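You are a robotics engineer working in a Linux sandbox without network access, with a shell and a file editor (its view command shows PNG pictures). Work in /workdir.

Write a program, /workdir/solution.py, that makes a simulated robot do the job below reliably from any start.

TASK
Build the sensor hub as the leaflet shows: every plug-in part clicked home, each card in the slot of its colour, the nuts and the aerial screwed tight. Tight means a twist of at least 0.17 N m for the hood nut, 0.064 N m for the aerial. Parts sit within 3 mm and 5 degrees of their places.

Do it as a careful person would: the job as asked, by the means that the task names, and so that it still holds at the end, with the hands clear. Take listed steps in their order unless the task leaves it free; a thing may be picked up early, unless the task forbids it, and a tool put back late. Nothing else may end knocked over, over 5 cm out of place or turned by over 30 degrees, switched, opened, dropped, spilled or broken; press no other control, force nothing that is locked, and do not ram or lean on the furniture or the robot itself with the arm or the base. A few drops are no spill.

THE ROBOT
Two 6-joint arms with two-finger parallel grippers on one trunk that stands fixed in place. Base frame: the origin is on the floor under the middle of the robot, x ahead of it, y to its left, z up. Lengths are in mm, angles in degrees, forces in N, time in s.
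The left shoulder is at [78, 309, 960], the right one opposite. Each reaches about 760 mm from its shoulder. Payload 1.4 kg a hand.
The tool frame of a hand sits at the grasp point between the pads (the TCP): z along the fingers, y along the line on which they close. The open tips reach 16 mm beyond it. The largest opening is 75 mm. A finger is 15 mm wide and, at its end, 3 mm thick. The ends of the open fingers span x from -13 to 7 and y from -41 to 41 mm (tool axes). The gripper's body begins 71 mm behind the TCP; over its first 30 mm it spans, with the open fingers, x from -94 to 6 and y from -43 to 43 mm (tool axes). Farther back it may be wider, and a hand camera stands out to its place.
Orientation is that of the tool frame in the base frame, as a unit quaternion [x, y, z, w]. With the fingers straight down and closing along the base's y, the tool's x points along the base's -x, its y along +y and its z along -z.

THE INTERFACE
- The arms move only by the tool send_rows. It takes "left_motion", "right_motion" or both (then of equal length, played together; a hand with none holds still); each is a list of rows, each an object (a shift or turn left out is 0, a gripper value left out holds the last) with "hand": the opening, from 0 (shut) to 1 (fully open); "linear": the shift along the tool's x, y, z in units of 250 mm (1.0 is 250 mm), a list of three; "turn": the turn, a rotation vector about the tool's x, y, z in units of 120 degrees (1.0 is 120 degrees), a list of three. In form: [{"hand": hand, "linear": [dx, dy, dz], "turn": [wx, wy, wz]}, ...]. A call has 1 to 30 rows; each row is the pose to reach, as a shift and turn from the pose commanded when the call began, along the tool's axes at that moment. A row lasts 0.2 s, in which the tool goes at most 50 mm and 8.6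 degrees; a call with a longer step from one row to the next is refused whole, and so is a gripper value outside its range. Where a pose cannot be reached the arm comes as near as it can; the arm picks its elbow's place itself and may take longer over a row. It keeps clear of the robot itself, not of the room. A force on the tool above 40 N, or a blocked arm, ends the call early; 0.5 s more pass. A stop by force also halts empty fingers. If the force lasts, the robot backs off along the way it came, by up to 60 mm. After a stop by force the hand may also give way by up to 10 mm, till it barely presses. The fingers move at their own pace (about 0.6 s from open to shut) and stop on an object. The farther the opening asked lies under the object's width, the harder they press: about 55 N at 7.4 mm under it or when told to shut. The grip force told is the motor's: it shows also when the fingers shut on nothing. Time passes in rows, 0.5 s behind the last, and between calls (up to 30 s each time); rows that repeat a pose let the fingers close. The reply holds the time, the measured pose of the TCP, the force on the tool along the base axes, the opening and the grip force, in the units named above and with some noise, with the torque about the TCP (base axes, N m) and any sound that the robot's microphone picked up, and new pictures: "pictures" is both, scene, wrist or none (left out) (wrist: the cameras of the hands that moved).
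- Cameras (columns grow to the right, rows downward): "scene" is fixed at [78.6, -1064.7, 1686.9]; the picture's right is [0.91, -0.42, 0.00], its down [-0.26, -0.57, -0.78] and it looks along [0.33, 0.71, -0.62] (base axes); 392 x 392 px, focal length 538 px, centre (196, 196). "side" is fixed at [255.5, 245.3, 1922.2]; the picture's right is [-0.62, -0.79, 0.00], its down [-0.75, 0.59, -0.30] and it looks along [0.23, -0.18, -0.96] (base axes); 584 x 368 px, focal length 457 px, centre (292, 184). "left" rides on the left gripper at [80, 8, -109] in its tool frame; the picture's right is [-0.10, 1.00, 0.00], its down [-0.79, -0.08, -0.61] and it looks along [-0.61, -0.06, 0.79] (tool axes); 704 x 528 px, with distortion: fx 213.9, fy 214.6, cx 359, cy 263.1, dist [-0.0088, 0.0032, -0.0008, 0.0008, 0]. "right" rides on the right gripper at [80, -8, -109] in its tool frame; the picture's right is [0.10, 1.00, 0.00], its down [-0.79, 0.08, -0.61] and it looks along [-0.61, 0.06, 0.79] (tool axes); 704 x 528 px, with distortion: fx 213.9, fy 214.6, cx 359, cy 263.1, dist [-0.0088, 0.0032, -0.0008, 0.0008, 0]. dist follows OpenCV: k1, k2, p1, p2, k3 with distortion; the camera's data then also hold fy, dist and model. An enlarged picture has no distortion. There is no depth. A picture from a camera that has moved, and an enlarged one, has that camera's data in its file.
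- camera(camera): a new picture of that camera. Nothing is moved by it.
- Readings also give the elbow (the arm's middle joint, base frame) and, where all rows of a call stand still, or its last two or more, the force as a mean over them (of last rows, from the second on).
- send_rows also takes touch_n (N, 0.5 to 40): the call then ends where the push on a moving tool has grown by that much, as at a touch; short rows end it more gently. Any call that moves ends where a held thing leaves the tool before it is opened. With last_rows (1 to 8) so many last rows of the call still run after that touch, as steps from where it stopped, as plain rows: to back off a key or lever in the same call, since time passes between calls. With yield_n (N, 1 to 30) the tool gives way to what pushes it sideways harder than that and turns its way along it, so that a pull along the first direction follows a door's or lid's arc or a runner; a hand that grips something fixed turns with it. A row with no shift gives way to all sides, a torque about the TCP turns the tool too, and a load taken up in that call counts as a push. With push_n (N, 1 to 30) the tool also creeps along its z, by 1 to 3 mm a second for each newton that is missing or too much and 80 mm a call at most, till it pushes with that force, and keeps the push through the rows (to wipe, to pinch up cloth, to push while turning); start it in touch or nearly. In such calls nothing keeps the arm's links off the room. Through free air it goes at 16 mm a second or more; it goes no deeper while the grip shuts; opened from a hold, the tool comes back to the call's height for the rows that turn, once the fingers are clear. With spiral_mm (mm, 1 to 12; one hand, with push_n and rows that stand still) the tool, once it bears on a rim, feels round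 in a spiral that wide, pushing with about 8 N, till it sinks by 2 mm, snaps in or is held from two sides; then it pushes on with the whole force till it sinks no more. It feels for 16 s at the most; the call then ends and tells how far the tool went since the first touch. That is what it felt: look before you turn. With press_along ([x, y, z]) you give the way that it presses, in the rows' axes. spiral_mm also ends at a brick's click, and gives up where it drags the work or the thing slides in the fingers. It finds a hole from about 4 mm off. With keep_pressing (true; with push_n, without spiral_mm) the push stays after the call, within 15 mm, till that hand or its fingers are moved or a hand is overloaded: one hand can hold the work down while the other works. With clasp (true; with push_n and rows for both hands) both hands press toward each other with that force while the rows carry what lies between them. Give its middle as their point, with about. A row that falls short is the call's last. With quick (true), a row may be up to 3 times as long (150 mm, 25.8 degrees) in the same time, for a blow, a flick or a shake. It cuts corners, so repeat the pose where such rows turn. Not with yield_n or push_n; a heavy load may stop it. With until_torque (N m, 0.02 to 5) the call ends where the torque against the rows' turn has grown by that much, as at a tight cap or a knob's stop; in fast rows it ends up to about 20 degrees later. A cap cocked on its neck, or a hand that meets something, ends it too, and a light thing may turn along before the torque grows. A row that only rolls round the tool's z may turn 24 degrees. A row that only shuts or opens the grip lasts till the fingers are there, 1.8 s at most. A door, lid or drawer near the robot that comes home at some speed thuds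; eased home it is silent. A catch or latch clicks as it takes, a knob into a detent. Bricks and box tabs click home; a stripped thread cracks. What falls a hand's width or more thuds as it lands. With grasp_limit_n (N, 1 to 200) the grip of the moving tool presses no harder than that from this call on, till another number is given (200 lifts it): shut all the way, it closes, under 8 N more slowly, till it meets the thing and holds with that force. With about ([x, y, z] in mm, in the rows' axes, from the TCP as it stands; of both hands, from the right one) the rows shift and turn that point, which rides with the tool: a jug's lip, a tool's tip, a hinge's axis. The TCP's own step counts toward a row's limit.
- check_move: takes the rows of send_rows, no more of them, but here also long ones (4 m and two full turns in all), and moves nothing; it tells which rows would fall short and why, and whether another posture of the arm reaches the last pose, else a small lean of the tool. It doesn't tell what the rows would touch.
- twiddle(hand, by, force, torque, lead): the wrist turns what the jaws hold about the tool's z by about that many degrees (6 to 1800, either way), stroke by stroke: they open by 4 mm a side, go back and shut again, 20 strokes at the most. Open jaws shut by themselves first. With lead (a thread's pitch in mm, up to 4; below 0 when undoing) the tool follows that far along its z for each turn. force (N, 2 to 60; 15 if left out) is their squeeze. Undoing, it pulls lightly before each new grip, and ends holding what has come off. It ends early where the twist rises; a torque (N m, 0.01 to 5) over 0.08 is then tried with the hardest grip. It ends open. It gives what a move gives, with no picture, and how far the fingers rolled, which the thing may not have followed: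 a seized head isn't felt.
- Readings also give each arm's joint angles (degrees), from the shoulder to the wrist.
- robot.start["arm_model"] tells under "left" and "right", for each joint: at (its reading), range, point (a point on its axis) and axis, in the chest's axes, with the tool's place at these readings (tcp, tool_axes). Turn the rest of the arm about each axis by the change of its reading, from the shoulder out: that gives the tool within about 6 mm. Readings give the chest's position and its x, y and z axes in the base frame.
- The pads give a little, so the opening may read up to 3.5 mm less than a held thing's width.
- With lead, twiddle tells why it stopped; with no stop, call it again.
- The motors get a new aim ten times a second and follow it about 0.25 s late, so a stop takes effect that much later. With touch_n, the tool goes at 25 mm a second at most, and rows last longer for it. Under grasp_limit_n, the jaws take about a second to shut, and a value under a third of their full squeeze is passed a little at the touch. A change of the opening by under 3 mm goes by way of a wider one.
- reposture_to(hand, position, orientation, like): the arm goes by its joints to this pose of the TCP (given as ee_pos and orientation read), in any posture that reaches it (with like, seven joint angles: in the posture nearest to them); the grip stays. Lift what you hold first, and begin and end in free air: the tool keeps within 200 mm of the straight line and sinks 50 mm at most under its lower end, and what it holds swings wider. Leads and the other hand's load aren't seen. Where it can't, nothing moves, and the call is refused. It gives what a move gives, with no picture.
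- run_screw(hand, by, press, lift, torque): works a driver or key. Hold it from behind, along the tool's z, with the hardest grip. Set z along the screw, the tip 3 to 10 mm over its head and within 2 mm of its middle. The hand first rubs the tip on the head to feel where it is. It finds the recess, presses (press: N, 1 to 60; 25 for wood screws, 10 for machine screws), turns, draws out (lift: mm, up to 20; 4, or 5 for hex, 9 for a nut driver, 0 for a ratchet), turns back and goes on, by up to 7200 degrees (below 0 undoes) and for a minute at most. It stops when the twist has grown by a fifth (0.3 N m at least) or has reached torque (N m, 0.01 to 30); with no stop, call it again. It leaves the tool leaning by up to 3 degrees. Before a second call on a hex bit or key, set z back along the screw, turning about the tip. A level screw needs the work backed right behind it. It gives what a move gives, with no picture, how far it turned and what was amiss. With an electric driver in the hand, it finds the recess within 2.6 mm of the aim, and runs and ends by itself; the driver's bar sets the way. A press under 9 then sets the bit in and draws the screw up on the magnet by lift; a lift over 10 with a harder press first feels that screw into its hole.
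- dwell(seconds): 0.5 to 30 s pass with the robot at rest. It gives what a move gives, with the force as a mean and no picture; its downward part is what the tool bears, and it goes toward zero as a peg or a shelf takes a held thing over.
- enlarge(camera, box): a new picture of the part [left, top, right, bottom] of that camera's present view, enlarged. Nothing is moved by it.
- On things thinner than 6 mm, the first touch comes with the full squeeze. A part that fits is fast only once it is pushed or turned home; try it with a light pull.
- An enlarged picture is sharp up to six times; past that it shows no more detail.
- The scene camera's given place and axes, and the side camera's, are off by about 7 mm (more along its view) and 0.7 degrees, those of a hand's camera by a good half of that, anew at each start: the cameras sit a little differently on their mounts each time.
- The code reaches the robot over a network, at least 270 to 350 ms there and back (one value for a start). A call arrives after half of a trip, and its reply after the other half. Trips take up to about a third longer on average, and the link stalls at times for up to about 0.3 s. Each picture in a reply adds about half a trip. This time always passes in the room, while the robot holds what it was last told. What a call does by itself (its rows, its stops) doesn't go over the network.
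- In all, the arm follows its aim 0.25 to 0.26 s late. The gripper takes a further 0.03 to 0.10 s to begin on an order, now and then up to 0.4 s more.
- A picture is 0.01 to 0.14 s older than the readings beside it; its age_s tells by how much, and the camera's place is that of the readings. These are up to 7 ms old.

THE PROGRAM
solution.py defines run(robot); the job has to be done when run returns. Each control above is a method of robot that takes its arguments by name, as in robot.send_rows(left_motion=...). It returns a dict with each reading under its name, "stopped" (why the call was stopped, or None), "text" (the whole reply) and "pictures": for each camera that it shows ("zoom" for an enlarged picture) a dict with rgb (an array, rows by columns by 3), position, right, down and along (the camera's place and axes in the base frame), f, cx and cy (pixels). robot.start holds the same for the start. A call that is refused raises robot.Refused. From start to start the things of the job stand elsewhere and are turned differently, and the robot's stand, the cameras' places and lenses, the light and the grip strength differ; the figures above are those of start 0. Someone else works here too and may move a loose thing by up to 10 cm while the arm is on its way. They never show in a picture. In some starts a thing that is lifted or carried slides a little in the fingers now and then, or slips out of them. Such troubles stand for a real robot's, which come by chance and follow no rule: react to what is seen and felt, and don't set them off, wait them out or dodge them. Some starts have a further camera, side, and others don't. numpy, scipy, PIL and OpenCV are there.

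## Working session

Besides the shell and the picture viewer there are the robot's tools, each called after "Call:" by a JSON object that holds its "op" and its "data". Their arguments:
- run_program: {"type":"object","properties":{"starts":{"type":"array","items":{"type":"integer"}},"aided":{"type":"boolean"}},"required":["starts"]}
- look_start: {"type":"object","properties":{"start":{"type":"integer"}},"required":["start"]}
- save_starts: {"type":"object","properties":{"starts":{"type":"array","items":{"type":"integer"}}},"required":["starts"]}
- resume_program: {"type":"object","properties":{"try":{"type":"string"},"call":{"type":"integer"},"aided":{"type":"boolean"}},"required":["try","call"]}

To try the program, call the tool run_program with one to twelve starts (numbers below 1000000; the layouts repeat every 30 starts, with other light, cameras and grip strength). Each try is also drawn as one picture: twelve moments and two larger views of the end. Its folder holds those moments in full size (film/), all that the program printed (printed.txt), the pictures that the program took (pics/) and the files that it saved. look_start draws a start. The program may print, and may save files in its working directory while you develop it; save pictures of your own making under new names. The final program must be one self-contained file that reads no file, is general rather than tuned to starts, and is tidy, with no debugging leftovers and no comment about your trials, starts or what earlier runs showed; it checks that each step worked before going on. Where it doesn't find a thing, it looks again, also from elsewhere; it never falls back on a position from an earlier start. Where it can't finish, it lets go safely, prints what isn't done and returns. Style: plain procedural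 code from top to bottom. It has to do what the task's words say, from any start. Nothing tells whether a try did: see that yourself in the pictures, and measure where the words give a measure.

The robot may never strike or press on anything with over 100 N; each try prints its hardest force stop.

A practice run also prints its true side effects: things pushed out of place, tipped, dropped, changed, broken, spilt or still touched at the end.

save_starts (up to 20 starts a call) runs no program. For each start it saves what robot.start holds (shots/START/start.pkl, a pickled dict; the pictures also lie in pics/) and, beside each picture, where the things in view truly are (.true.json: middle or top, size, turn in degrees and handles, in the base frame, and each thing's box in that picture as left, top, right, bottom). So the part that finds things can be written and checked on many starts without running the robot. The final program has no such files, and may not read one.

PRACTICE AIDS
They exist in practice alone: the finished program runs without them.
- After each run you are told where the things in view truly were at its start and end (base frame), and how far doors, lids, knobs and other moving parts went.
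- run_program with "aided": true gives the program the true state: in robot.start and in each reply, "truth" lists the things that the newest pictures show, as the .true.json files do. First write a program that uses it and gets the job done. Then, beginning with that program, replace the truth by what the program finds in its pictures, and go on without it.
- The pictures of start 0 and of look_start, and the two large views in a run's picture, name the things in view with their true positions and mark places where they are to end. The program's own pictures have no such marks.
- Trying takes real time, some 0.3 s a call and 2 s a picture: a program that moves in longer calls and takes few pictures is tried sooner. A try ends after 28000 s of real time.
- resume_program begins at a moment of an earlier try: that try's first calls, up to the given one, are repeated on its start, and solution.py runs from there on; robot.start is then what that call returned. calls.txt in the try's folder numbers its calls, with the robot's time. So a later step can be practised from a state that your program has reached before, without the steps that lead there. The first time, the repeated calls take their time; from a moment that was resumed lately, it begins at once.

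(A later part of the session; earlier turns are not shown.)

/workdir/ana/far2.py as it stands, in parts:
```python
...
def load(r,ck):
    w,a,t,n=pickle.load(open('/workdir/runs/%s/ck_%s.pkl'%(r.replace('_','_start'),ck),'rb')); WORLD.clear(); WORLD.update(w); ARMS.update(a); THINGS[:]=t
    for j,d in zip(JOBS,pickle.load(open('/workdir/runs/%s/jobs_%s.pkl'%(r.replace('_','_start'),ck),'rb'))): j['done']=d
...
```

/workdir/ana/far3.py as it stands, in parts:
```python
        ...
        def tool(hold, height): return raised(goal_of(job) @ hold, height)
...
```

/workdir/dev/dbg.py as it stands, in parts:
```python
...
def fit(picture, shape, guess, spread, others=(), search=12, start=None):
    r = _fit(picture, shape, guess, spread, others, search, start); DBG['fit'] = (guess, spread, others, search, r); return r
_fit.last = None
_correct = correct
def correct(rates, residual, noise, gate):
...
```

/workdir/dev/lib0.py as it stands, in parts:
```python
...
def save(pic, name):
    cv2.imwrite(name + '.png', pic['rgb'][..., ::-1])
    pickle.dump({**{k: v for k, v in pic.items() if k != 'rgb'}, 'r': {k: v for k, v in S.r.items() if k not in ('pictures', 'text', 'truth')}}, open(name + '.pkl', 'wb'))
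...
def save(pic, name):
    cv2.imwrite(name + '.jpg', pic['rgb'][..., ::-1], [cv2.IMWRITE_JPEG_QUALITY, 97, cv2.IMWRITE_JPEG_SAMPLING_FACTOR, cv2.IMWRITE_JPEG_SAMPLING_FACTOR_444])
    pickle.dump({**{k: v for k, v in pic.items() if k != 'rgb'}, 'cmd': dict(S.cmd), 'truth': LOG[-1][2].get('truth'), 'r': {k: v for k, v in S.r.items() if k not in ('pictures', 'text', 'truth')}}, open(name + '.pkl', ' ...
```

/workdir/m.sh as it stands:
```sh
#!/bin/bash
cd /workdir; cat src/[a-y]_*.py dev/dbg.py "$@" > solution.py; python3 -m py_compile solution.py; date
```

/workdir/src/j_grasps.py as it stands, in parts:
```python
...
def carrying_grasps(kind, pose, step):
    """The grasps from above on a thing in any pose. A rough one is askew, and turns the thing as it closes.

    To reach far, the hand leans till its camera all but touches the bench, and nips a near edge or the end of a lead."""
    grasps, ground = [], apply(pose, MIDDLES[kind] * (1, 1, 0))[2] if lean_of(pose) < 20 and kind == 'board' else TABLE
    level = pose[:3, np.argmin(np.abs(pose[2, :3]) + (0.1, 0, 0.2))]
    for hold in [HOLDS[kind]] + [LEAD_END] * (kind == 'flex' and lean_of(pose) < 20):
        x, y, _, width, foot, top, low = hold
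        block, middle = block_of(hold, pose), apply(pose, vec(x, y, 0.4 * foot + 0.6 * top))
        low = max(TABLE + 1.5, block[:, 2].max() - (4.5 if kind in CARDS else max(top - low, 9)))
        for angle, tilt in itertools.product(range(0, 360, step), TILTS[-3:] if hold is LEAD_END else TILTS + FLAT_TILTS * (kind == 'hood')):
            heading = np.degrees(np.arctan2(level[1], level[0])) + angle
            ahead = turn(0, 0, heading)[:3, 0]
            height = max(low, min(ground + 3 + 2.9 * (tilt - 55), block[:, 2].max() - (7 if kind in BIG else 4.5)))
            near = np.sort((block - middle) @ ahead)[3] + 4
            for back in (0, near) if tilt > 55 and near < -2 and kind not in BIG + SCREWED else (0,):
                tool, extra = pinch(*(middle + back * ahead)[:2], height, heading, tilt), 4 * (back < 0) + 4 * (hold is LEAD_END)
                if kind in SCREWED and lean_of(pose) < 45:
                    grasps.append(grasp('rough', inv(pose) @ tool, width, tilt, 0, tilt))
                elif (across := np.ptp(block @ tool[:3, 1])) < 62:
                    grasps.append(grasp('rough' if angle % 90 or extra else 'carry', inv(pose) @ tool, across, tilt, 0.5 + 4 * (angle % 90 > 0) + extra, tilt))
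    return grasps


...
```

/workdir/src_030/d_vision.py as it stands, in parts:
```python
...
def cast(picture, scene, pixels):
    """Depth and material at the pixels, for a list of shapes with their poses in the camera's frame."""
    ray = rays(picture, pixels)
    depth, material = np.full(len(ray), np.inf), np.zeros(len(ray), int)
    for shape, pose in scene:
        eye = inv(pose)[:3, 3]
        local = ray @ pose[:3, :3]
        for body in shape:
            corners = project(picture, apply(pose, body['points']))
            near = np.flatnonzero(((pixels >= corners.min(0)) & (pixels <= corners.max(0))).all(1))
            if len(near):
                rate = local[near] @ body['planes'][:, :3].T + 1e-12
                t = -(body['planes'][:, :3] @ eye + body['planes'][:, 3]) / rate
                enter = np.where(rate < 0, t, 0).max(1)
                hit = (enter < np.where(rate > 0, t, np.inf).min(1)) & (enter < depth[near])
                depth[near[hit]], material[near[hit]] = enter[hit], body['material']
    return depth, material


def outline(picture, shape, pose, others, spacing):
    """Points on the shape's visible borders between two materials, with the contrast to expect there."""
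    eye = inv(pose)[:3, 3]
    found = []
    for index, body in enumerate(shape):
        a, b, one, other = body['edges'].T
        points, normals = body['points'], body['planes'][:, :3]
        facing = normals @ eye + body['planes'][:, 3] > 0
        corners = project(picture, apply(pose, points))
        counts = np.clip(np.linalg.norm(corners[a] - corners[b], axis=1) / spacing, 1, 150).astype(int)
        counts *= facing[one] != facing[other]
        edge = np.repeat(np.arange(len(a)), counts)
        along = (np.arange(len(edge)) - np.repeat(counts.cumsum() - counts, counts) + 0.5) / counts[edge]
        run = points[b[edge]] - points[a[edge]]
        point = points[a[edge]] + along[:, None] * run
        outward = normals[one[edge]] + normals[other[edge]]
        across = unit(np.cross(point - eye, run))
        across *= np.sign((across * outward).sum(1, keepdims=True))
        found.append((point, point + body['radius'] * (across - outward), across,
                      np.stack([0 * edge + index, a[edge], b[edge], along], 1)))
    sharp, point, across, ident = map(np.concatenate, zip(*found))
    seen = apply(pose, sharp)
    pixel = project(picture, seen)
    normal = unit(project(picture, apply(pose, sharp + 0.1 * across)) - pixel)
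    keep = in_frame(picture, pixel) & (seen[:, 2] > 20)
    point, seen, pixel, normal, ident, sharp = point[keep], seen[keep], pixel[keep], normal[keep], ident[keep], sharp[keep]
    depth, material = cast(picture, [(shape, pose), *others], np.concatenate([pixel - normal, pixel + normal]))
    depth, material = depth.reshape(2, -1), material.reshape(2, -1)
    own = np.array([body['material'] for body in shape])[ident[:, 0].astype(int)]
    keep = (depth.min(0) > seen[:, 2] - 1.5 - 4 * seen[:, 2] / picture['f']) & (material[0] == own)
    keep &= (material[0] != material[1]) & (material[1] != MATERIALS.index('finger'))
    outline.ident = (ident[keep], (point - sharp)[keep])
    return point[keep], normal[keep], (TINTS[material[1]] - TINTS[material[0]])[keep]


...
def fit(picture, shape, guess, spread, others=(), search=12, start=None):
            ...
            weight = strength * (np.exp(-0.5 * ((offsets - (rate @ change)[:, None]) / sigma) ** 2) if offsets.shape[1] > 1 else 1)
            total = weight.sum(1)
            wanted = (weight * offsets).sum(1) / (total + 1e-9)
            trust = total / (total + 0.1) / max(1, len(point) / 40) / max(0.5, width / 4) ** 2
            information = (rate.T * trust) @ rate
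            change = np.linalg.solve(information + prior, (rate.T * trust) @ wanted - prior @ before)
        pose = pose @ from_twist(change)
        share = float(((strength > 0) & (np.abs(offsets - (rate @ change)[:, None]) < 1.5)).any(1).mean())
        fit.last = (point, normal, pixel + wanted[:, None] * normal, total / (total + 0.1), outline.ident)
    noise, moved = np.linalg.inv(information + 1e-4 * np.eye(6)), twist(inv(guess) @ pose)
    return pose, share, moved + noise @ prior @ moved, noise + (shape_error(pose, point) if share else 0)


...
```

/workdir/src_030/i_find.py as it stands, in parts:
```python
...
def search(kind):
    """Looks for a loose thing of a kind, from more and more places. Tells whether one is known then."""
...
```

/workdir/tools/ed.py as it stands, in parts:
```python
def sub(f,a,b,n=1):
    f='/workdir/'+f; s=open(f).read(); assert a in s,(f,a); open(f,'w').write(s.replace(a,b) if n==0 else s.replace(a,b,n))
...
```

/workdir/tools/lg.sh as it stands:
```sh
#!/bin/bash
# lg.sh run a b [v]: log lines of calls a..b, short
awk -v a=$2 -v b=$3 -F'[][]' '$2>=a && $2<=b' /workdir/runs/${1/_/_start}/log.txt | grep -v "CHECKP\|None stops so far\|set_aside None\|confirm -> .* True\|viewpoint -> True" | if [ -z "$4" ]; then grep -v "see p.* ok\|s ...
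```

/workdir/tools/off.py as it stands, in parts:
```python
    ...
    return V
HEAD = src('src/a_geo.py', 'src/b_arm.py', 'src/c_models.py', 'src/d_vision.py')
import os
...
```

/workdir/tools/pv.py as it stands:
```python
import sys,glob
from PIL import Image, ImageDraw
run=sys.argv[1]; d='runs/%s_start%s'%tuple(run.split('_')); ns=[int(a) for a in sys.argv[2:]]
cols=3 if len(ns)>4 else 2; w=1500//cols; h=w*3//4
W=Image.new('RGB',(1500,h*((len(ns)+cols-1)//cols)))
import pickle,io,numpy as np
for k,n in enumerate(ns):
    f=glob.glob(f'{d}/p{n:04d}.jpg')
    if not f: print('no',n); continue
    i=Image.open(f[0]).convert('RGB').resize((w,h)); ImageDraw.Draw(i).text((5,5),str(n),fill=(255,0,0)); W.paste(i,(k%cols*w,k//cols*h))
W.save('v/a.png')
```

```bash
cd /workdir && cp src/d_vision.py /tmp/d_old.py && python3 - <<'E'
exec(open('tools/ed.py').read())
sub('src/d_vision.py','''    for index, body in enumerate(shape):
        a, b, one, other''','''    for body in shape:
        a, b, one, other''')
sub('src/d_vision.py','''        found.append((point, point + body['radius'] * (across - outward), across,
                      np.stack([0 * edge + index, a[edge], b[edge], along], 1)))
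    sharp, point, across, ident = map''','''        found.append((point, point + body['radius'] * (across - outward), across, np.full(len(edge), body['material'])))
    sharp, point, across, own = map''')
sub('src/d_vision.py','''    point, seen, pixel, normal, ident, sharp = point[keep], seen[keep], pixel[keep], normal[keep], ident[keep], sharp[keep]
''','''    point, seen, pixel, normal, own = point[keep], seen[keep], pixel[keep], normal[keep], own[keep]
''')
sub('src/d_vision.py','''    own = np.array([body['material'] for body in shape])[ident[:, 0].astype(int)]
''','')
sub('src/d_vision.py','''    outline.ident = (ident[keep], (point - sharp)[keep])
''','')
sub('src/d_vision.py','''        fit.last = (point, normal, pixel + wanted[:, None] * normal, total / (total + 0.1), outline.ident)
''','')
sub('dev/dbg.py','_fit.last = None\n','')
sub('src/j_grasps.py','''                elif (across := np.ptp(block @ tool[:3, 1])) < 62:''','''                elif (across := np.ptp(block @ tool[:3, 1])) < (55 if tilt > 60 and angle % 90 else 62):''')
E
cat > /tmp/cmp.py <<'E'
import sys,pickle,glob,numpy as np,cv2
def env(vis):
    g={}; exec(''.join(open(vis if 'd_vision' in f else f).read() for f in sorted(glob.glob('/workdir/src/[a-y]_*.py'))),g); return g
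A,B=env('/tmp/d_old.py'),env('/workdir/src/d_vision.py')
n=0
for f in sorted(glob.glob('/workdir/runs/031_start55/p0*.pkl'))[::12]:
    d=pickle.load(open(f,'rb')); d['rgb']=cv2.imread(f[:-3]+'jpg')[...,::-1]
    for ft in d['fits']:
        if ft['kind']:
            r=[g['fit'](dict(d),g['SHAPES'][ft['kind']],ft['guess'],ft['spread'],(),ft['search']) for g in (A,B)]
            assert np.allclose(r[0][0],r[1][0]) and r[0][1]==r[1][1]; n+=1
print('same',n)
E
export OMP_NUM_THREADS=1 OPENBLAS_NUM_THREADS=1; python3 /tmp/cmp.py; python3 ana/far3.py | sed -n 6p; python3 tools/ev.py 031 2>&1 | cut -c1-400
```

```text
same 43
14.814772515857273 right rough 78
031_start114 surveyed@55 blue:rg10 > flex:rf0 > terminal:rf0 lose(terminal)@88!90 nut:lf0 > DRAG [419.3 -19.6] lose(fuse)@136 lose(fuse)@148 hood:rr78(w0.0/57.5)!160 fuse:rf55 > terminal:rf20 > hood:rr78 lose(hood)@191!192
031_start144 surveyed@57 blue:rg10 > flex:rf0 > terminal:rf0 > lose(terminal)@97 nut:lf0 > <left@128> DRAG [517.7 -21.7] lose(chassis)@141 DRAG [517.7 -21.7] DRAG [420.9 -20.] lose(fuse)@172 lose(fuse)@184 terminal:rf20 > hood:rr78 > lose(hood)@215 lose(fuse)@216 lose(flex)@216 fuse:rf55 >
031_start174 surveyed@54 blue:rg11 > flex:rf0 > terminal:rf0 > nut:lf0 > DRAG [420.9 -20.8] lose(fuse)@145 lose(fuse)@157 hood:rr78 > lose(hood)@173 fuse:rc59 >
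031_start54 surveyed@56 blue:rc0 > flex:rf0 > terminal:rf0 > nut:lf0 > DRAG [421.4 -21.8] lose(fuse)@145 fuse:rr59 lose(fuse)@153!153 fuse:rr59 > lose(fuse)@168 
  [170] t354 BOARD yellow:lg28 > relay:lf10 > board:lf36 > board:lf10 E 
  [245] t512 BLUE blue:rg1 H E 
  [294] t612 YELLOW yellow:lg28 H e!330[-2.3 3.2 18.7 E 
  [352] t717 RED red:lc20(w0.0/32.6)!362 red:lc10 lose(red)@364!366 red:lc0 > red:lg1 H E  relay✓  relay✓ 
  [491] t1004 RELAY relay:rc62 > relay:rf10 E 
  [535] t1088 FUSE fuse:rf0 
  [554] t1127 FUSE fuse:rf20 
  [572] t1166 HOOD hood:rr78 > lose(hood)@591 hood:rf55 > hood:rf20 e!635[2.2 2.1 9. e!646[-1. 2.9 12.6 e!668[0.4 -1.2 3.7 E 
  [681] t1357 NUT nut:lf0 {tug4.2h5.3} E {rise0.8} <left@764> S 
  [778] t1572 NUT nut:rf0 {tug3.0h5.7} E {rise0.3} <left@862> S 
  [879] t1781 FLEX flex:rf10 
  [899] t1831 FLEX flex:rf10 
  [916] t1872 FLEX flex:rf55 
  [934] t1918 FLEX flex:rf55 > flex:rf0 lineup!963 > flex:rf0 lineup!984 > flex:rf0 lose(flex)@994!995 flex:rf28 e!1020[0.6 -3.1 2.5 
  [1030] t2129 TERMINAL terminal:rf0 
  [1048] t2173 TERMINAL terminal:rf28 
  [1067] t2215 TERMINAL terminal:rf0 lineup!1080 > terminal:rf28 E 
  [1120] t2328 AERIAL aerial:rf0 {tug2.7h7.5} e!1146[-1. 0.7 7.8 {tug2.8h3.7} E {rise0.9} <tq@1181> <tq@1203> S
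031_start55 surveyed@53 red:lg1 > <left@63> lose(red)@63 flex:rf0 > terminal:rf0 > terminal:rf0 > nut:lf0 > DRAG [408.1 19.1]  board✓ 
  [182] t366 BLUE blue:lg1 <reach@202> H E P 
  [222] t445 YELLOW yellow:lg10 H E P 
  [262] t525 RED red:lg1 H E P 
  [303] t608 RELAY relay:lf43 > relay:rf20 E P 
  [341] t702 RELAY relay:lf43 > relay:lf20 E P 
  [380] t787 RELAY relay:lr62 > lose(relay)@393 lose(terminal)@394 relay:lf10 E P  fuse✓  fuse✓  hood✓ 
  [493] t1036 NUT nut:lf0 {tug3.2h5.2} E {rise0.3} <left@575> S 
  [593] t1257 NUT nut:rf0 {tug3.5h5.9} E {rise0.9} <left@673> S  flex✓  flex✓ 
  [729] t1562 FLEX flex:rf20 > flex:rf0 P 
  [761] t1632 FLEX flex:lf55 > lose(flex)@778 flex:lf0 P  terminal✓  terminal✓ 
  [834] t1793 TERMINAL terminal:rf0 e!852[-2.9 -1.6 4.8 - P 
  [861] t1857 AERIAL aerial:rf0 {tug5.1h3.2} E {rise0.5} S
031_start84 surveyed@55 blue:rg11 > flex:rf0 > terminal:rf0 > nut:lf0 > DRAG [421.1 -20.5] lose(fuse)@148 fuse:rr59 lose(fuse)@156!156 fuse:rr59 > lose(fuse)@172 
  [174] t355 BOARD yellow:lg28 > relay:lf0 > board:lf28 > board:lf9 E 
  [249] t517 BLUE blue:rg1 H E 
  [303] t624 YELLOW yellow:lg28 H E 
  [355] t719 RED red:lc10(w38.2/32.4)!364 red:lc20 > red:lg1 H E 
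  [433] t882 RELAY relay:lf36 > relay:rf0 E  relay✓ 
  [516] t1064 RELAY relay:rc62 > relay:rf10 E 
  [562] t1152 FUSE fuse:rf0 
  [582] t1196 FUSE fuse:rf20 
  [602] t1238 HOOD hood:rr78 > lose(hood)@622 hood:rf52 E 
  [657] t1348 NUT nut:lf0 {tug3.4h5.2} E {rise0.6} <tq@698> <left@745> S 
  [760] t1567 NUT nut:rf0 {tug2.6h5.2} E {rise0.4} <left@841> S 
  [857] t1774 FLEX flex:rf10 
  [876] t1821 FLEX flex:rf10 
  [894] t1866 FLEX flex:rf55 
  [913] t1912 FLEX flex:rr28 > lose(flex)@926 flex:rf0 
  [950] t1987 TERMINAL terminal:rf0 
  [968] t2030 TERMINAL terminal:rf28 
  [986] t2071 TERMINAL terminal:rf0 lineup!1000 > terminal:rf28 E 
  [1041] t2184 AERIAL aerial:rf1 {tug3.5h3.1} E {rise0.1} S
```

```bash
cd /workdir && W=190 tools/lg.sh 031_84 986 1002 v; echo; W=190 tools/lg.sh 031_54 948 965 v
```

```text
[986] t2071 do_job -> terminal DONE=True cpu 361
[986] t2071 do_job ===== terminal [96 -48]
[986] t2071 pick right terminal fit w14 open30 tilt0 at [524.9 -243 740 ] y51.5 l0.0 q[10 68 48 67 89 -45]
[988] see p988 r terminal ok sh 0.82 chi 0 srch 6 d [0.5 -0.8 -1.4 -1 0.1 -0.5] sd [3.1 0.9 7.3 3.3 3.2 3.2] 0.1s
[989] t2080 settle -> [2.4 -2 0.3] F[-4 0 1]
[990] see p990 r terminal ok sh 0.88 chi 1 srch 33 d [1.1 -0.3 -2.2 0.2 0.5 0.4] sd [3.3 0.8 5.5 3.2 3.2 3.2] 0.1s
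[991] t2083 bear -> [1 4.9 0.3] F[3 0 6]
[991] t2083 feel_bench True dz -0.3 chi 0.3
[992] t2085 settle -> [0.1 1 0.7] F[4 1 -0]
[993] t2086 close_on -> True width 12.9 of 14.0
[994] t2087 pick -> True width 12.9
[994] t2087 line_up right terminal goal [372.2 -116.5 768.1] y-89.8 l0.1
[996] see p996 r hood ok sh 0.80 chi 8 srch 27 d [-2.4 -1.7 2.1 0 0.9 0.2] sd [0.8 0.6 1.3 0.3 0.3 0.3] 0.2s
[996] see p996 r board NO sh 0.54 chi -1 srch 22 d [1.8 -0.1 -1.7 0.3 0.3 0.1] sd [0.8 0.8 2.7 0.9 1 0.6] 0.3s
[996] see p996 r chassis ok sh 0.78 chi 12 srch 20 d [1.2 0.7 -1.1 -0.5 -0.6 -0.2] sd [8 5.8 73.7 4.7 36.6 3.2] 0.1s
[996] see p996 r hood ok sh 0.80 chi 5 srch 200 d [-1.3 -0.4 2.2 0.1 0.6 -0.1] sd [0.8 0.6 1.3 0.3 0.3 0.3] 0.2s
[996] see p996 r board NO sh 0.54 chi -1 srch 18 d [1.5 -0.2 -1.2 0.3 0.4 0.2] sd [0.8 0.8 2.7 0.9 1 0.6] 0.3s
[996] see p996 r chassis ok sh 0.78 chi 10 srch 17 d [0.9 0.6 -0.5 -0.4 -0.5 -0.2] sd [7.9 5.8 73.5 4.6 36.3 3.2] 0.2s
[996] see p996 r terminal ok sh 0.84 chi 1 srch 23 d [0 -0.4 0.2 -1.3 1.3 0.2] sd [3.6 1 5 3.5 3.5 3.5] 0.1s
[999] see p999 r hood ok sh 0.78 chi 4 srch 17 d [-0.1 0.3 0.8 -0.4 0.1 -0.5] sd [0.8 0.7 1.4 0.4 0.4 0.3] 0.3s
[999] see p999 r board NO sh 0.50 chi -1 srch 16 d [1.3 -0.4 -0.7 0.8 0.4 0.2] sd [0.8 0.8 2.9 0.9 1.2 0.6] 0.4s
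[999] see p999 r chassis ok sh 0.88 chi 37 srch 14 d [0.6 -0.1 0 0.4 -0.3 0.4] sd [5.5 5.3 56.4 3.8 25.9 2.7] 0.2s
[999] see p999 r terminal ok sh 0.91 chi 0 srch 22 d [-0.4 -0.4 0.2 -1.7 1.1 0.2] sd [3.6 1 5 3.5 3.5 3.5] 0.1s
[1000] see p1000 l hood ok sh 0.83 chi 3 srch 30 d [-0.4 -1.2 0.2 0.1 -0.3 -0.2] sd [2.4 1.5 0.9 0.2 0.2 0.2] 0.4s
[1000] see p1000 l board NO sh 0.51 chi -1 srch 20 d [1.5 0.4 -0.7 -0.7 0.2 -0.3] sd [6.1 2.7 3.3 0.5 0.5 0.4] 0.6s
[1000] see p1000 l chassis ok sh 0.73 chi 9 srch 20 d [0.8 -0.8 0.2 -0.6 0.3 0.1] sd [42.2 18.7 23.9 1.9 3.5 2.5] 0.3s
[1000] see p1000 l hood ok sh 0.85 chi 3 srch 200 d [-1.5 -0.2 0.4 0.4 0 -0.1] sd [2.4 1.4 1 0.2 0.2 0.2] 0.4s
[1000] see p1000 l board NO sh 0.52 chi -1 srch 20 d [1.8 0.8 -0.7 -0.7 0.4 -0.2] sd [5.9 2.7 3.1 0.6 0.5 0.4] 0.5s
[1000] see p1000 l chassis ok sh 0.69 chi 11 srch 20 d [1.4 -0.3 0.3 -0.5 0.3 0.1] sd [45.2 20.2 24.9 3 3.7 2.7] 0.3s
[1000] see p1000 l terminal ok sh 0.71 chi 2 srch 20 d [0.7 -0.3 0.3 -0.5 -1.5 0.1] sd [15.9 6.4 5.5 3.4 3.4 3.4] 0.2s
[1000] t2101 line_up -> [] [0.5 -0.6 39.5 -0.3 0.1 0.1] q[23 26 108 50 88 109]
[1000] t2101 set_aside terminal
[1000] t2101 put_down right [395 -228 740] y-90.0 l0.0

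[949] see p949 r flex ok sh 0.77 chi 3 srch 6 d [-3.9 -2.4 1.3 0.4 2.3 1.4] sd [5.9 0.6 1.9 1.7 1.7 1.7] 0.1s
[949] t1946 pick right flex fit w12 open28 tilt0 at [440.8 -356.3 740.1] y-88.7 l0.1 q[-2 41 101 41 89 -97]
[951] see p951 r flex ok sh 0.64 chi 6 srch 6 d [3.1 1.1 -1.6 -0.3 1.9 -1.9] sd [3.5 0.8 8 1.6 1.7 1.7] 0.1s
[952] t1957 settle -> [1.3 -0.5 0.4] F[-2 0 2]
[953] see p953 r flex ok sh 0.57 chi 6 srch 37 d [0.7 -0.2 -1.2 -0.4 0.6 -0.2] sd [3.9 0.8 6.2 1.7 1.7 1.7] 0.1s
[954] t1961 bear -> [1.3 4.5 0.4] F[0 1 6]
[954] t1961 feel_bench True dz -0.2 chi 0.0
[955] t1962 settle -> [1.4 -1.5 0.4] F[2 0 -2]
[956] t1964 close_on -> True width 10.9 of 12.0
[957] t1965 pick -> True width 10.9
[957] t1965 line_up right flex goal [373 -20 768.1] y-90.3 l0.4
[959] see p959 r hood NO sh 0.59 chi 95 srch 19 d [3.9 0.5 4.4 3.8 -1.3 -1.8] sd [1.4 0.8 1.2 0.5 0.6 0.4] 0.3s
[959] see p959 r board ok sh 0.87 chi 4 srch 18 d [-0.5 -0.5 -1 0.6 -0.1 -0.4] sd [0.7 0.2 1.6 0.6 0.3 0.2] 0.5s
[959] see p959 r chassis ok sh 0.93 chi 10 srch 14 d [-0.1 0.3 0.5 -0.3 0.5 0.4] sd [23.8 9.3 49.1 4.3 29 4.9] 0.2s
[959] see p959 r flex NO sh 0.43 chi -1 srch 21 d [-2.1 2 -0.7 2.6 -1 1.5] sd [3.6 0.8 4.7 1.7 1.8 1.9] 0.1s
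[959] see p959 r flex NO sh 0.43 chi -1 srch 65 d [-2.1 2.5 -0.5 3.4 -0.8 1.3] sd [3.5 0.8 4.7 1.7 1.7 1.9] 0.1s
[962] see p962 r hood NO sh 0.47 chi -1 srch 15 d [0.9 -0 3 2.3 0.3 -1 ] sd [1.6 1 1.3 0.7 0.8 0.5] 0.2s
[962] see p962 r board ok sh 0.88 chi 4 srch 15 d [-0.3 -0.2 -1 0.5 -0.1 -0.3] sd [0.7 0.2 1.6 0.6 0.3 0.2] 0.4s
[962] see p962 r chassis ok sh 0.97 chi 8 srch 13 d [-0 0 -0.4 -0.4 -0.1 0.4] sd [22.9 9.1 50.5 4 29.1 4.7] 0.2s
[962] see p962 r flex NO sh 0.46 chi -1 srch 22 d [-3.4 2.6 -2.1 4.3 -1.2 0.6] sd [3.7 0.9 4.8 1.7 1.7 1.8] 0.1s
[962] see p962 r flex NO sh 0.47 chi -1 srch 66 d [-3.7 2.9 -2.9 5 -2.3 -0.1] sd [3.7 1 4.6 1.7 1.7 1.8] 0.1s
[963] see p963 l hood ok sh 0.79 chi 3 srch 30 d [-1.6 0.5 0.7 0.1 -0.3 0 ] sd [2.8 1.2 0.9 0.2 0.2 0.2] 0.3s
[963] see p963 l board NO sh 0.53 chi -1 srch 17 d [0 0.4 0.1 -0.3 -0.2 -0.1] sd [4 1.1 1.7 0.4 0.2 0.2] 0.4s
[963] see p963 l chassis ok sh 0.76 chi 26 srch 17 d [1.3 -0.5 0.7 -0.8 0 -0.2] sd [12.5 3.2 4.5 2.3 0.6 0.3] 0.2s
[963] see p963 l flex NO sh 0.35 chi -1 srch 21 d [-2.5 2.3 2.6 0.1 1.9 -1.2] sd [31 9.4 9.7 2.3 4.8 4.8] 0.2s
[963] see p963 l flex NO sh 0.44 chi -1 srch 55 d [-13.2 0.3 -2.8 -0.4 19.1 -0.9] sd [17.7 4.9 0.3 2.3 2.1 2.1] 0.1s
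[963] t1978 line_up -> [] [0.4 0 39.8 -0.1 -0 0.2] q[44 47 72 64 88 -49]
[963] t1978 set_aside flex
[963] t1978 put_down right [457 -228.3 740 ] y105.0 l0.0
```

```bash
cd /workdir && export OMP_NUM_THREADS=1 OPENBLAS_NUM_THREADS=1; python3 tools/pv.py 031_54 949 951 953 959 963 994; cp v/a.png v/b.png; python3 tools/pv.py 031_84 996 1000; python3 - <<'E'
from PIL import Image
a=Image.open('/workdir/v/b.png'); b=Image.open('/workdir/v/a.png')
W=Image.new('RGB',(1500,a.height+b.height)); W.paste(a,(0,0)); W.paste(b,(0,a.height)); W.save('/workdir/v/a.png')
E
for r in 027 028 029 030; do python3 tools/ev.py $r 2>&1 | grep -E "^0|lineup" | grep -B1 lineup | cut -c1-200 | grep -v "^--" | sed 's/ surveyed.*//' | tr '\n' ' '; echo; done; ls tools ana | tr '\n' ' '
```

```text
029_start310   [467] t973 HOOD hood:rf20 <left@480> lose(hood)@480 lineup!482 hood:rf36 E  029_start318   [255] t518 YELLOW yellow:lf6 lineup!272 > lose(yellow)@282 yellow:lg21!292 yellow:lg20 H e!328[0.4 0.9 14.6 e!338[0.2 0.6 14.8 e!347[-0.3 2.3 15.6 e!358[1.7 1.3 15.2 e!365[-0.1 0.6 14.9 e!376[-0.5 0 029_start332   [477] t1017 HOOD hood:rf62 <left@493> lose(hood)@493 lineup!495 hood:rf36 E  029_start361   [687] t1561 HOOD hood:rf36 {DROP hood [ 488. -134.  835.]} lose(hood)@704 hood:rf36 lineup!752 > fuse:rf34 lose(fuse)@769!770 hood:lf43 E  029_start373   [1002] t2173 RELAY relay:rf28 {DROP relay [470. -78. 842.]} lose(relay)@1014 relay:lf28 lineup!1034 > relay:lf28 e!1067[6.1 5.2 21.7 e!1077[-6.1 7.4 8.2 E P  
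030_start25   [779] t1616 FLEX flex:rf10 lineup!790 > flex:rf10 > flex:rf28 <reach@829> e!830[-2.5 -1.3 3. E <reach@843> <reach@848> P  flex✓  flex✓  terminal✓  terminal✓  terminal✓  
ana: aer.py aer2.py aer3.py body.py body2.py body3.py cal1.py cal16.pkl cal2.py cal3.py cal4.pkl cal4.py cal5.py cal7.pkl cal8.pkl crops.py drydbg.py faces.py far.py far2.py far3.py ffcheck.py ffcheck2.py find1.py find2.py fing.py fitstat.py flex.py fr.py fr2.py fr3.py fr4.py fric.py fric2.py hood1.py inf.py ins.py lensb.py m1.py maps.py mock.py parts1.pkl parts1.py parts2.py pushes.py reach.py rec1.py replay.py rt.py slides.py slips.py slot.py snaps.py strays.py why.py  tools: ed.py ev.py fv.py hv.py jl.py lg.sh mont.py off.py ov.py pv.py qa.py raw.py rv.py sc.sh short.py steps.py tq.py 
```

View /workdir/v/a.png

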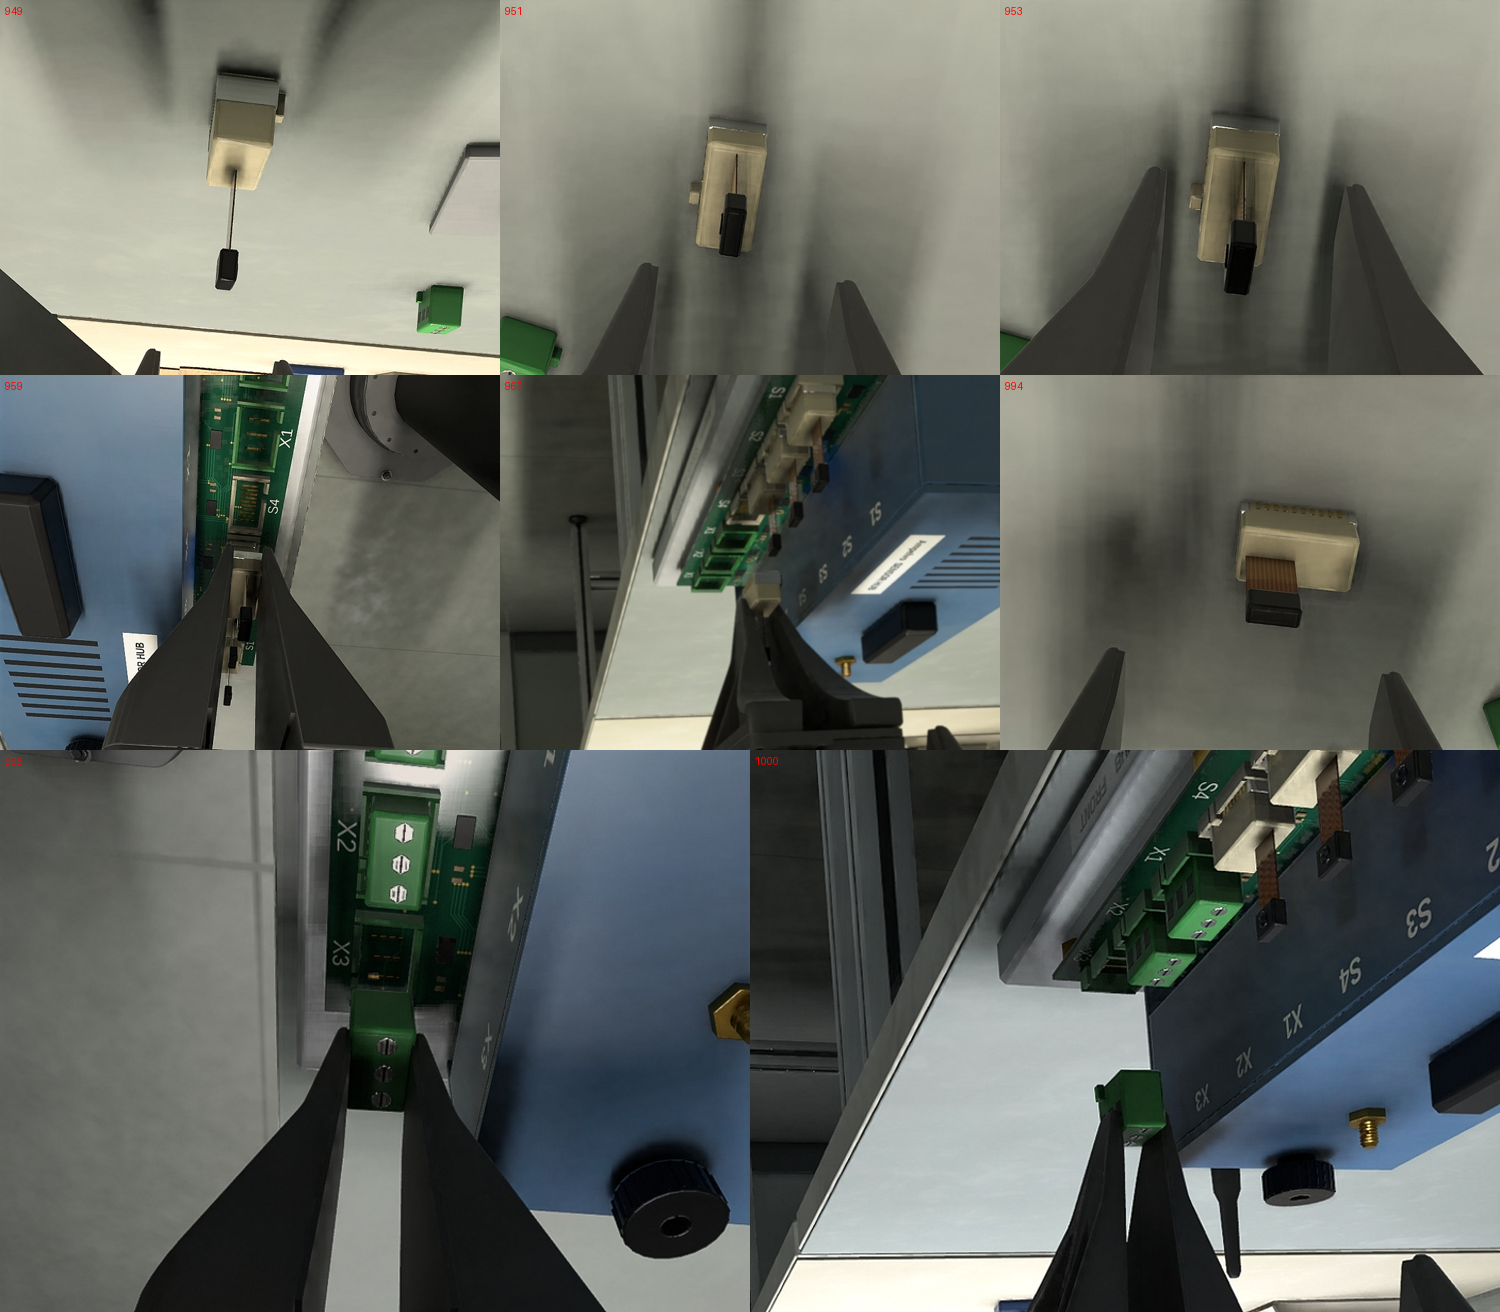

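```bash
cd /workdir && export OMP_NUM_THREADS=1 OPENBLAS_NUM_THREADS=1; W=170 tools/lg.sh 031_54 934 949 v | grep -E "flex"; grep -E "flex" runs/031_start54/log.txt | grep -E "recog.*YES" | cut -c1-120; python3 - <<'E'
import re
s=open('src/i_find.py').read()
for n in ('best_match','recognise'):
    m=re.search(r'^def %s\(.*?(?=^def |\Z)'%n,s,re.S|re.M); print(m.group(0).rstrip()+'\n')
E
cat tools/ov.py | head -30
```

```text
[934] t1918 do_job -> flex DONE=True cpu 351
[934] t1918 do_job ===== flex [0 -48]
[934] t1918 pick right flex fit w12 open28 tilt55 at [632.1 -309 740 ] y113.9 l0.0 q[10 76 41 47 141 64]
[936] see p936 r flex ok sh 0.82 chi 2 srch 6 d [-7 -0.8 -2.8 0.1 1.1 -1.3] sd [6.8 0.9 2.8 1.7 1.7 1.7] 0.1s
[938] see p938 r flex ok sh 0.62 chi 18 srch 55 d [0.4 -1.9 1 -0.1 0.8 0.1] sd [5.7 0.7 0.8 1.7 1.7 1.7] 0.1s
[944] see p944 r flex ok sh 0.68 chi 10 srch 39 d [-5.3 -0.7 0.1 -1.3 6.8 1 ] sd [6.2 0.7 0.7 1.7 1.9 1.8] 0.1s
[949] see p949 r flex ok sh 0.77 chi 3 srch 6 d [-3.9 -2.4 1.3 0.4 2.3 1.4] sd [5.9 0.6 1.9 1.7 1.7 1.7] 0.1s
[949] t1946 pick right flex fit w12 open28 tilt0 at [440.8 -356.3 740.1] y-88.7 l0.1 q[-2 41 101 41 89 -97]
[10]   recog p10 flex 12 YES [ 633. -308.  759.] 115 0 0.2s
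[12]   recog p12 flex 12 YES [ 527. -208.  759.] 163 0 0.5s
[18]   recog p18 flex 12 YES [368. -70. 759.] 167 0 0.4s
[41]   recog p41 flex 12 YES [ 677. -146.  759.] -32 0 0.3s
[1000]   recog p1000 flex 12 YES [ 452. -224.  759.] 15 0 0.5s
def best_match(picture, thing, poses):
    """Fits a thing to a picture from each of the poses. Gives the best fit's score, its pose as seen, and where it began."""
    kind, others, fits = thing['kind'], scenery(picture, thing), [(0, None, None)]
    camera, rates = linearised(lambda: camera_pose(picture['hand'], picture['q']), SLOTS[picture['hand']])
    doubt = np.sqrt(np.diag(rates @ WORLD['spread'] @ rates.T))
    for pose in poses:
        slack = np.hypot(looseness(kind, pose), vec(0, 0, 3 + doubt[:3].max(), *[1.5 + doubt[3:].max()] * 2, 0))
        axes, guess = np.kron(np.eye(2), pose[:3, :3]), inv(camera) @ pose
        search = (20 if kind in BIG else 8) * picture['f'] / guess[2, 3]
        seen, share, _, _ = fit(picture, SHAPES[kind], guess, axes.T @ np.diag(slack ** 2) @ axes, others, search)
        fits.append((support(picture, SHAPES[kind], seen, others) * (share > 0.6), seen, pose))
    return max(fits, key=first)

def recognise(picture, thing, poses):
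    """Adopts the best of the fits from these poses, if it is a good one. A plug or nut is tried standing first."""
    kind = thing['kind']
    standing = [pose for pose in poses if lean_of(pose) < 1 or kind in CARDS or perched(kind, pose)]
    score, seen, rest = best_match(picture, thing, standing)
    if score < 12 and len(standing) < len(poses) and 'bench' in WORLD:
        lying = best_match(picture, thing, [pose for pose in poses if lean_of(pose) >= 1])
        score, seen, rest = lying if lying[0] > 1.5 * max(score, 10) else (score, seen, rest)
    if score < 8:
        return False
    if thing['found']:
        return register(picture, thing, 0.6, 40, seen)
    pose = camera_pose(picture['hand'], picture['q']) @ seen
    middle = apply(pose, MIDDLES[kind])
    if kind not in CARDS + BIG[1:] and not perched(kind, rest):
        pose = upright(*middle, yaw_of(pose @ inv(rest))) @ shift(*-apply(rest, MIDDLES[kind])) @ rest
    level = middle[2] + (foot_of(kind, rest) if perched(kind, rest) else RAISED.get(kind, 0)) - foot_of(kind, pose)
    pose = shift(*on_level(picture, pixels_of(picture, middle), level) - middle) @ pose
    if any(norm(apply(pose, MIDDLES[kind]) - place_of(other)) < 20 for other in things_of(kind) if other['found'] and not other['home']):
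        return False
    thing['elusive'] = 'anchor' in thing and norm(apply(pose, MIDDLES[kind]) - place_of(thing)) < 10
    set_pose(thing, pose, looseness(kind, pose) * (3, 3, 1, 1, 1, 1))
    thing['found'] = register(picture, thing, 0.6, 30, seen)
    return thing['found']

# ov.py run out cols scale n...  : overlays of the logged fits
import sys; sys.path.insert(0,'/workdir/tools'); from off import *
exec(src('src/a_geo.py','src/b_arm.py','src/c_models.py','src/d_vision.py')); G=globals()
run,name,cols,k=sys.argv[1],sys.argv[2],int(sys.argv[3]),float(sys.argv[4]); ims=[]
run=glob.glob(f'/workdir/runs/{run}*')[0]
for n in sys.argv[5:]:
    raw=n.endswith('r'); n=int(n.rstrip('r')); d=load(f'{run}/p{n:04d}'); im=(255*(d['rgb']/255.)**(1/1.3)).astype('u1')
    im=cv2.resize(im,None,fx=k,fy=k,interpolation=cv2.INTER_AREA if k<1 else cv2.INTER_CUBIC)
    for f in [] if raw else d['fits']:
        sh=SHAPES[f['kind']] if f['kind'] else finger_shape(d['width'])
        oth=[(SHAPES[a] if a else finger_shape(d['width']),T) for a,T,l in f['others'] if a or l==9]
        p,_,_=outline(d,sh,f['pose'],oth,5/k)
        for u in project(d,apply(f['pose'],p))*k: im[min(int(u[1]),im.shape[0]-1),min(int(u[0]),im.shape[1]-1)]=(255,0,255) if f['ok'] else (0,255,255)
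    cv2.putText(im,str(n),(3,14),0,.5,(255,255,0),1); ims.append(im)
out(name,tile(ims,cols))
```

```bash
cd /workdir && export OMP_NUM_THREADS=1 OPENBLAS_NUM_THREADS=1; grep -E "^\[(94[3-9]|96[3-9]|97[0-9]|98[0-9]|99[0-5])\]" runs/031_start54/log.txt | grep -E "put_down|pick right|flex" | cut -c1-150; python3 tools/ov.py 031_start54 a 3 0.7 949 951 959 974 980 984; ls v | head -3
```

```text
[944]    see p944 r flex ok sh 0.68 chi 10 srch 39 d [-5.3 -0.7  0.1 -1.3  6.8  1. ] sd [6.2 0.7 0.7 1.7 1.9 1.8] 0.1s
[949]    see p949 r flex ok sh 0.77 chi 3 srch 6 d [-3.9 -2.4  1.3  0.4  2.3  1.4] sd [5.9 0.6 1.9 1.7 1.7 1.7] 0.1s
[949] t1946   confirm -> flex True
[949] t1946 pick right flex fit w12 open28 tilt0 at [ 440.8 -356.3  740.1] yaw -88.7 lean 0.1 q[ -2.  41. 101.  41.  89. -97.]
[963]    see p963 l flex NO sh 0.35 chi -1 srch 21 d [-2.5  2.3  2.6  0.1  1.9 -1.2] sd [31.   9.4  9.7  2.3  4.8  4.8] 0.2s
[963]    see p963 l flex NO sh 0.44 chi -1 srch 55 d [-13.2   0.3  -2.8  -0.4  19.1  -0.9] sd [17.7  4.9  0.3  2.3  2.1  2.1] 0.1s
[963] t1978 set_aside flex
[963] t1978 put_down right [ 457.  -228.3  740. ] yaw 105.0 lean 0.0
[966]    see p966 r flex ok sh 0.67 chi 2 srch 35 d [-1.5  0.  -0.5 -0.  -1.5 -0.3] sd [4.2 0.9 4.9 1.7 1.7 1.7] 0.1s
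[971]    see p971 r flex ok sh 0.66 chi 1 srch 6 d [-0.3 -0.   0.5 -0.2  1.8  0.7] sd [3.8 0.8 7.3 1.6 1.7 1.7] 0.1s
[971] t1999   confirm -> flex True
[971] t1999 pick right flex fit w12 open28 tilt0 at [ 455.6 -227.9  740. ] yaw 105.5 lean 0.1 q[ 4. 46. 92. 45. 89. 75.]
[973]    see p973 r flex ok sh 0.63 chi 3 srch 6 d [-0.3 -0.1  1.  -0.1  0.2  0.1] sd [4.  0.8 7.8 1.6 1.7 1.7] 0.1s
[973] t2001   confirm -> flex True
[975]    see p975 r flex ok sh 0.60 chi 1 srch 38 d [-1.3 -0.2 -1.9  0.5  0.3 -1. ] sd [4.1 0.9 6.1 1.7 1.7 1.7] 0.1s
[979] t2010 line_up right flex goal [373.1 -19.9 768.1] yaw -90.5 lean 0.4
[981]    see p981 r flex NO sh 0.39 chi -1 srch 22 d [-2.3  2.1 -1.6  3.6  0.2  0.4] sd [3.5 0.9 4.9 1.7 1.9 1.8] 0.2s
[981]    see p981 r flex NO sh 0.42 chi -1 srch 65 d [-2.7  3.  -2.2  5.1 -0.2  0.9] sd [3.5 0.9 4.6 1.7 1.8 1.8] 0.2s
[983]    see p983 r flex NO sh 0.43 chi -1 srch 21 d [-2.1  3.1 -1.9  5.1 -0.7  1.1] sd [3.6 0.9 4.8 1.6 1.8 1.8] 0.2s
[983]    see p983 r flex NO sh 0.37 chi -1 srch 65 d [-2.3  2.8 -2.4  4.9 -1.3  0.3] sd [3.3 0.9 4.3 1.7 1.8 1.9] 0.2s
[984]    see p984 l flex NO sh 0.36 chi -1 srch 21 d [-2.3  1.9  1.6  0.7 -1.4 -1.9] sd [32.9  9.8 11.3  2.6  2.8  5.6] 0.1s
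[984]    see p984 l flex NO sh 0.33 chi -1 srch 56 d [-6.4  0.9  3.   1.2 -1.6 -1.1] sd [88.5 27.  40.2  3.5 10.5  6.5] 0.1s
[984] t2024 set_aside flex
[984] t2024 put_down right [ 442.3 -229.   740. ] yaw -165.0 lean 0.0
[987]    see p987 r flex ok sh 0.65 chi 1 srch 34 d [-2.5  0.2 -1.7  0.7  1.  -0.3] sd [4.1 0.9 5.1 1.7 1.7 1.7] 0.1s
[992]    see p992 r flex ok sh 0.67 chi 1 srch 6 d [ 0.3 -1.3  0.5 -0.4  1.3  1.2] sd [3.9 0.8 7.4 1.6 1.7 1.7] 0.1s
[992] t2042   confirm -> flex True
[992] t2042 pick right flex fit w24 open40 tilt0 at [ 441.9 -227.   740. ] yaw -163.9 lean 0.0 q[ 4. 44. 96. 43. 89. 74.]
[994] t2049 lose flex [ 442. -226.  759.]
[994] t2049   confirm -> flex False
b.png
cal16left.png
cal16right.pngTraceback (most recent call last):
  File "/workdir/tools/ov.py", line 7, in <module>
    raw=n.endswith('r'); n=int(n.rstrip('r')); d=load(f'{run}/p{n:04d}'); im=(255*(d['rgb']/255.)**(1/1.3)).astype('u1')
                                                 ~~~~^^^^^^^^^^^^^^^^^^^
  File "/workdir/tools/off.py", line 5, in load
    d = pickle.load(open(name + '.pkl', 'rb')); d['rgb'] = cv2.imread(name + '.png' if glob.glob(name+'.png') else name+'.jpg')[..., ::-1].copy(); return d
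                    ~~~~^^^^^^^^^^^^^^^^^^^^^
FileNotFoundError: [Errno 2] No such file or directory: '/workdir/runs/031_start54/p0974.pkl'
```

View /workdir/v/a.png

```text
The path /workdir/v/a.png does not exist. Please provide a valid path.
```

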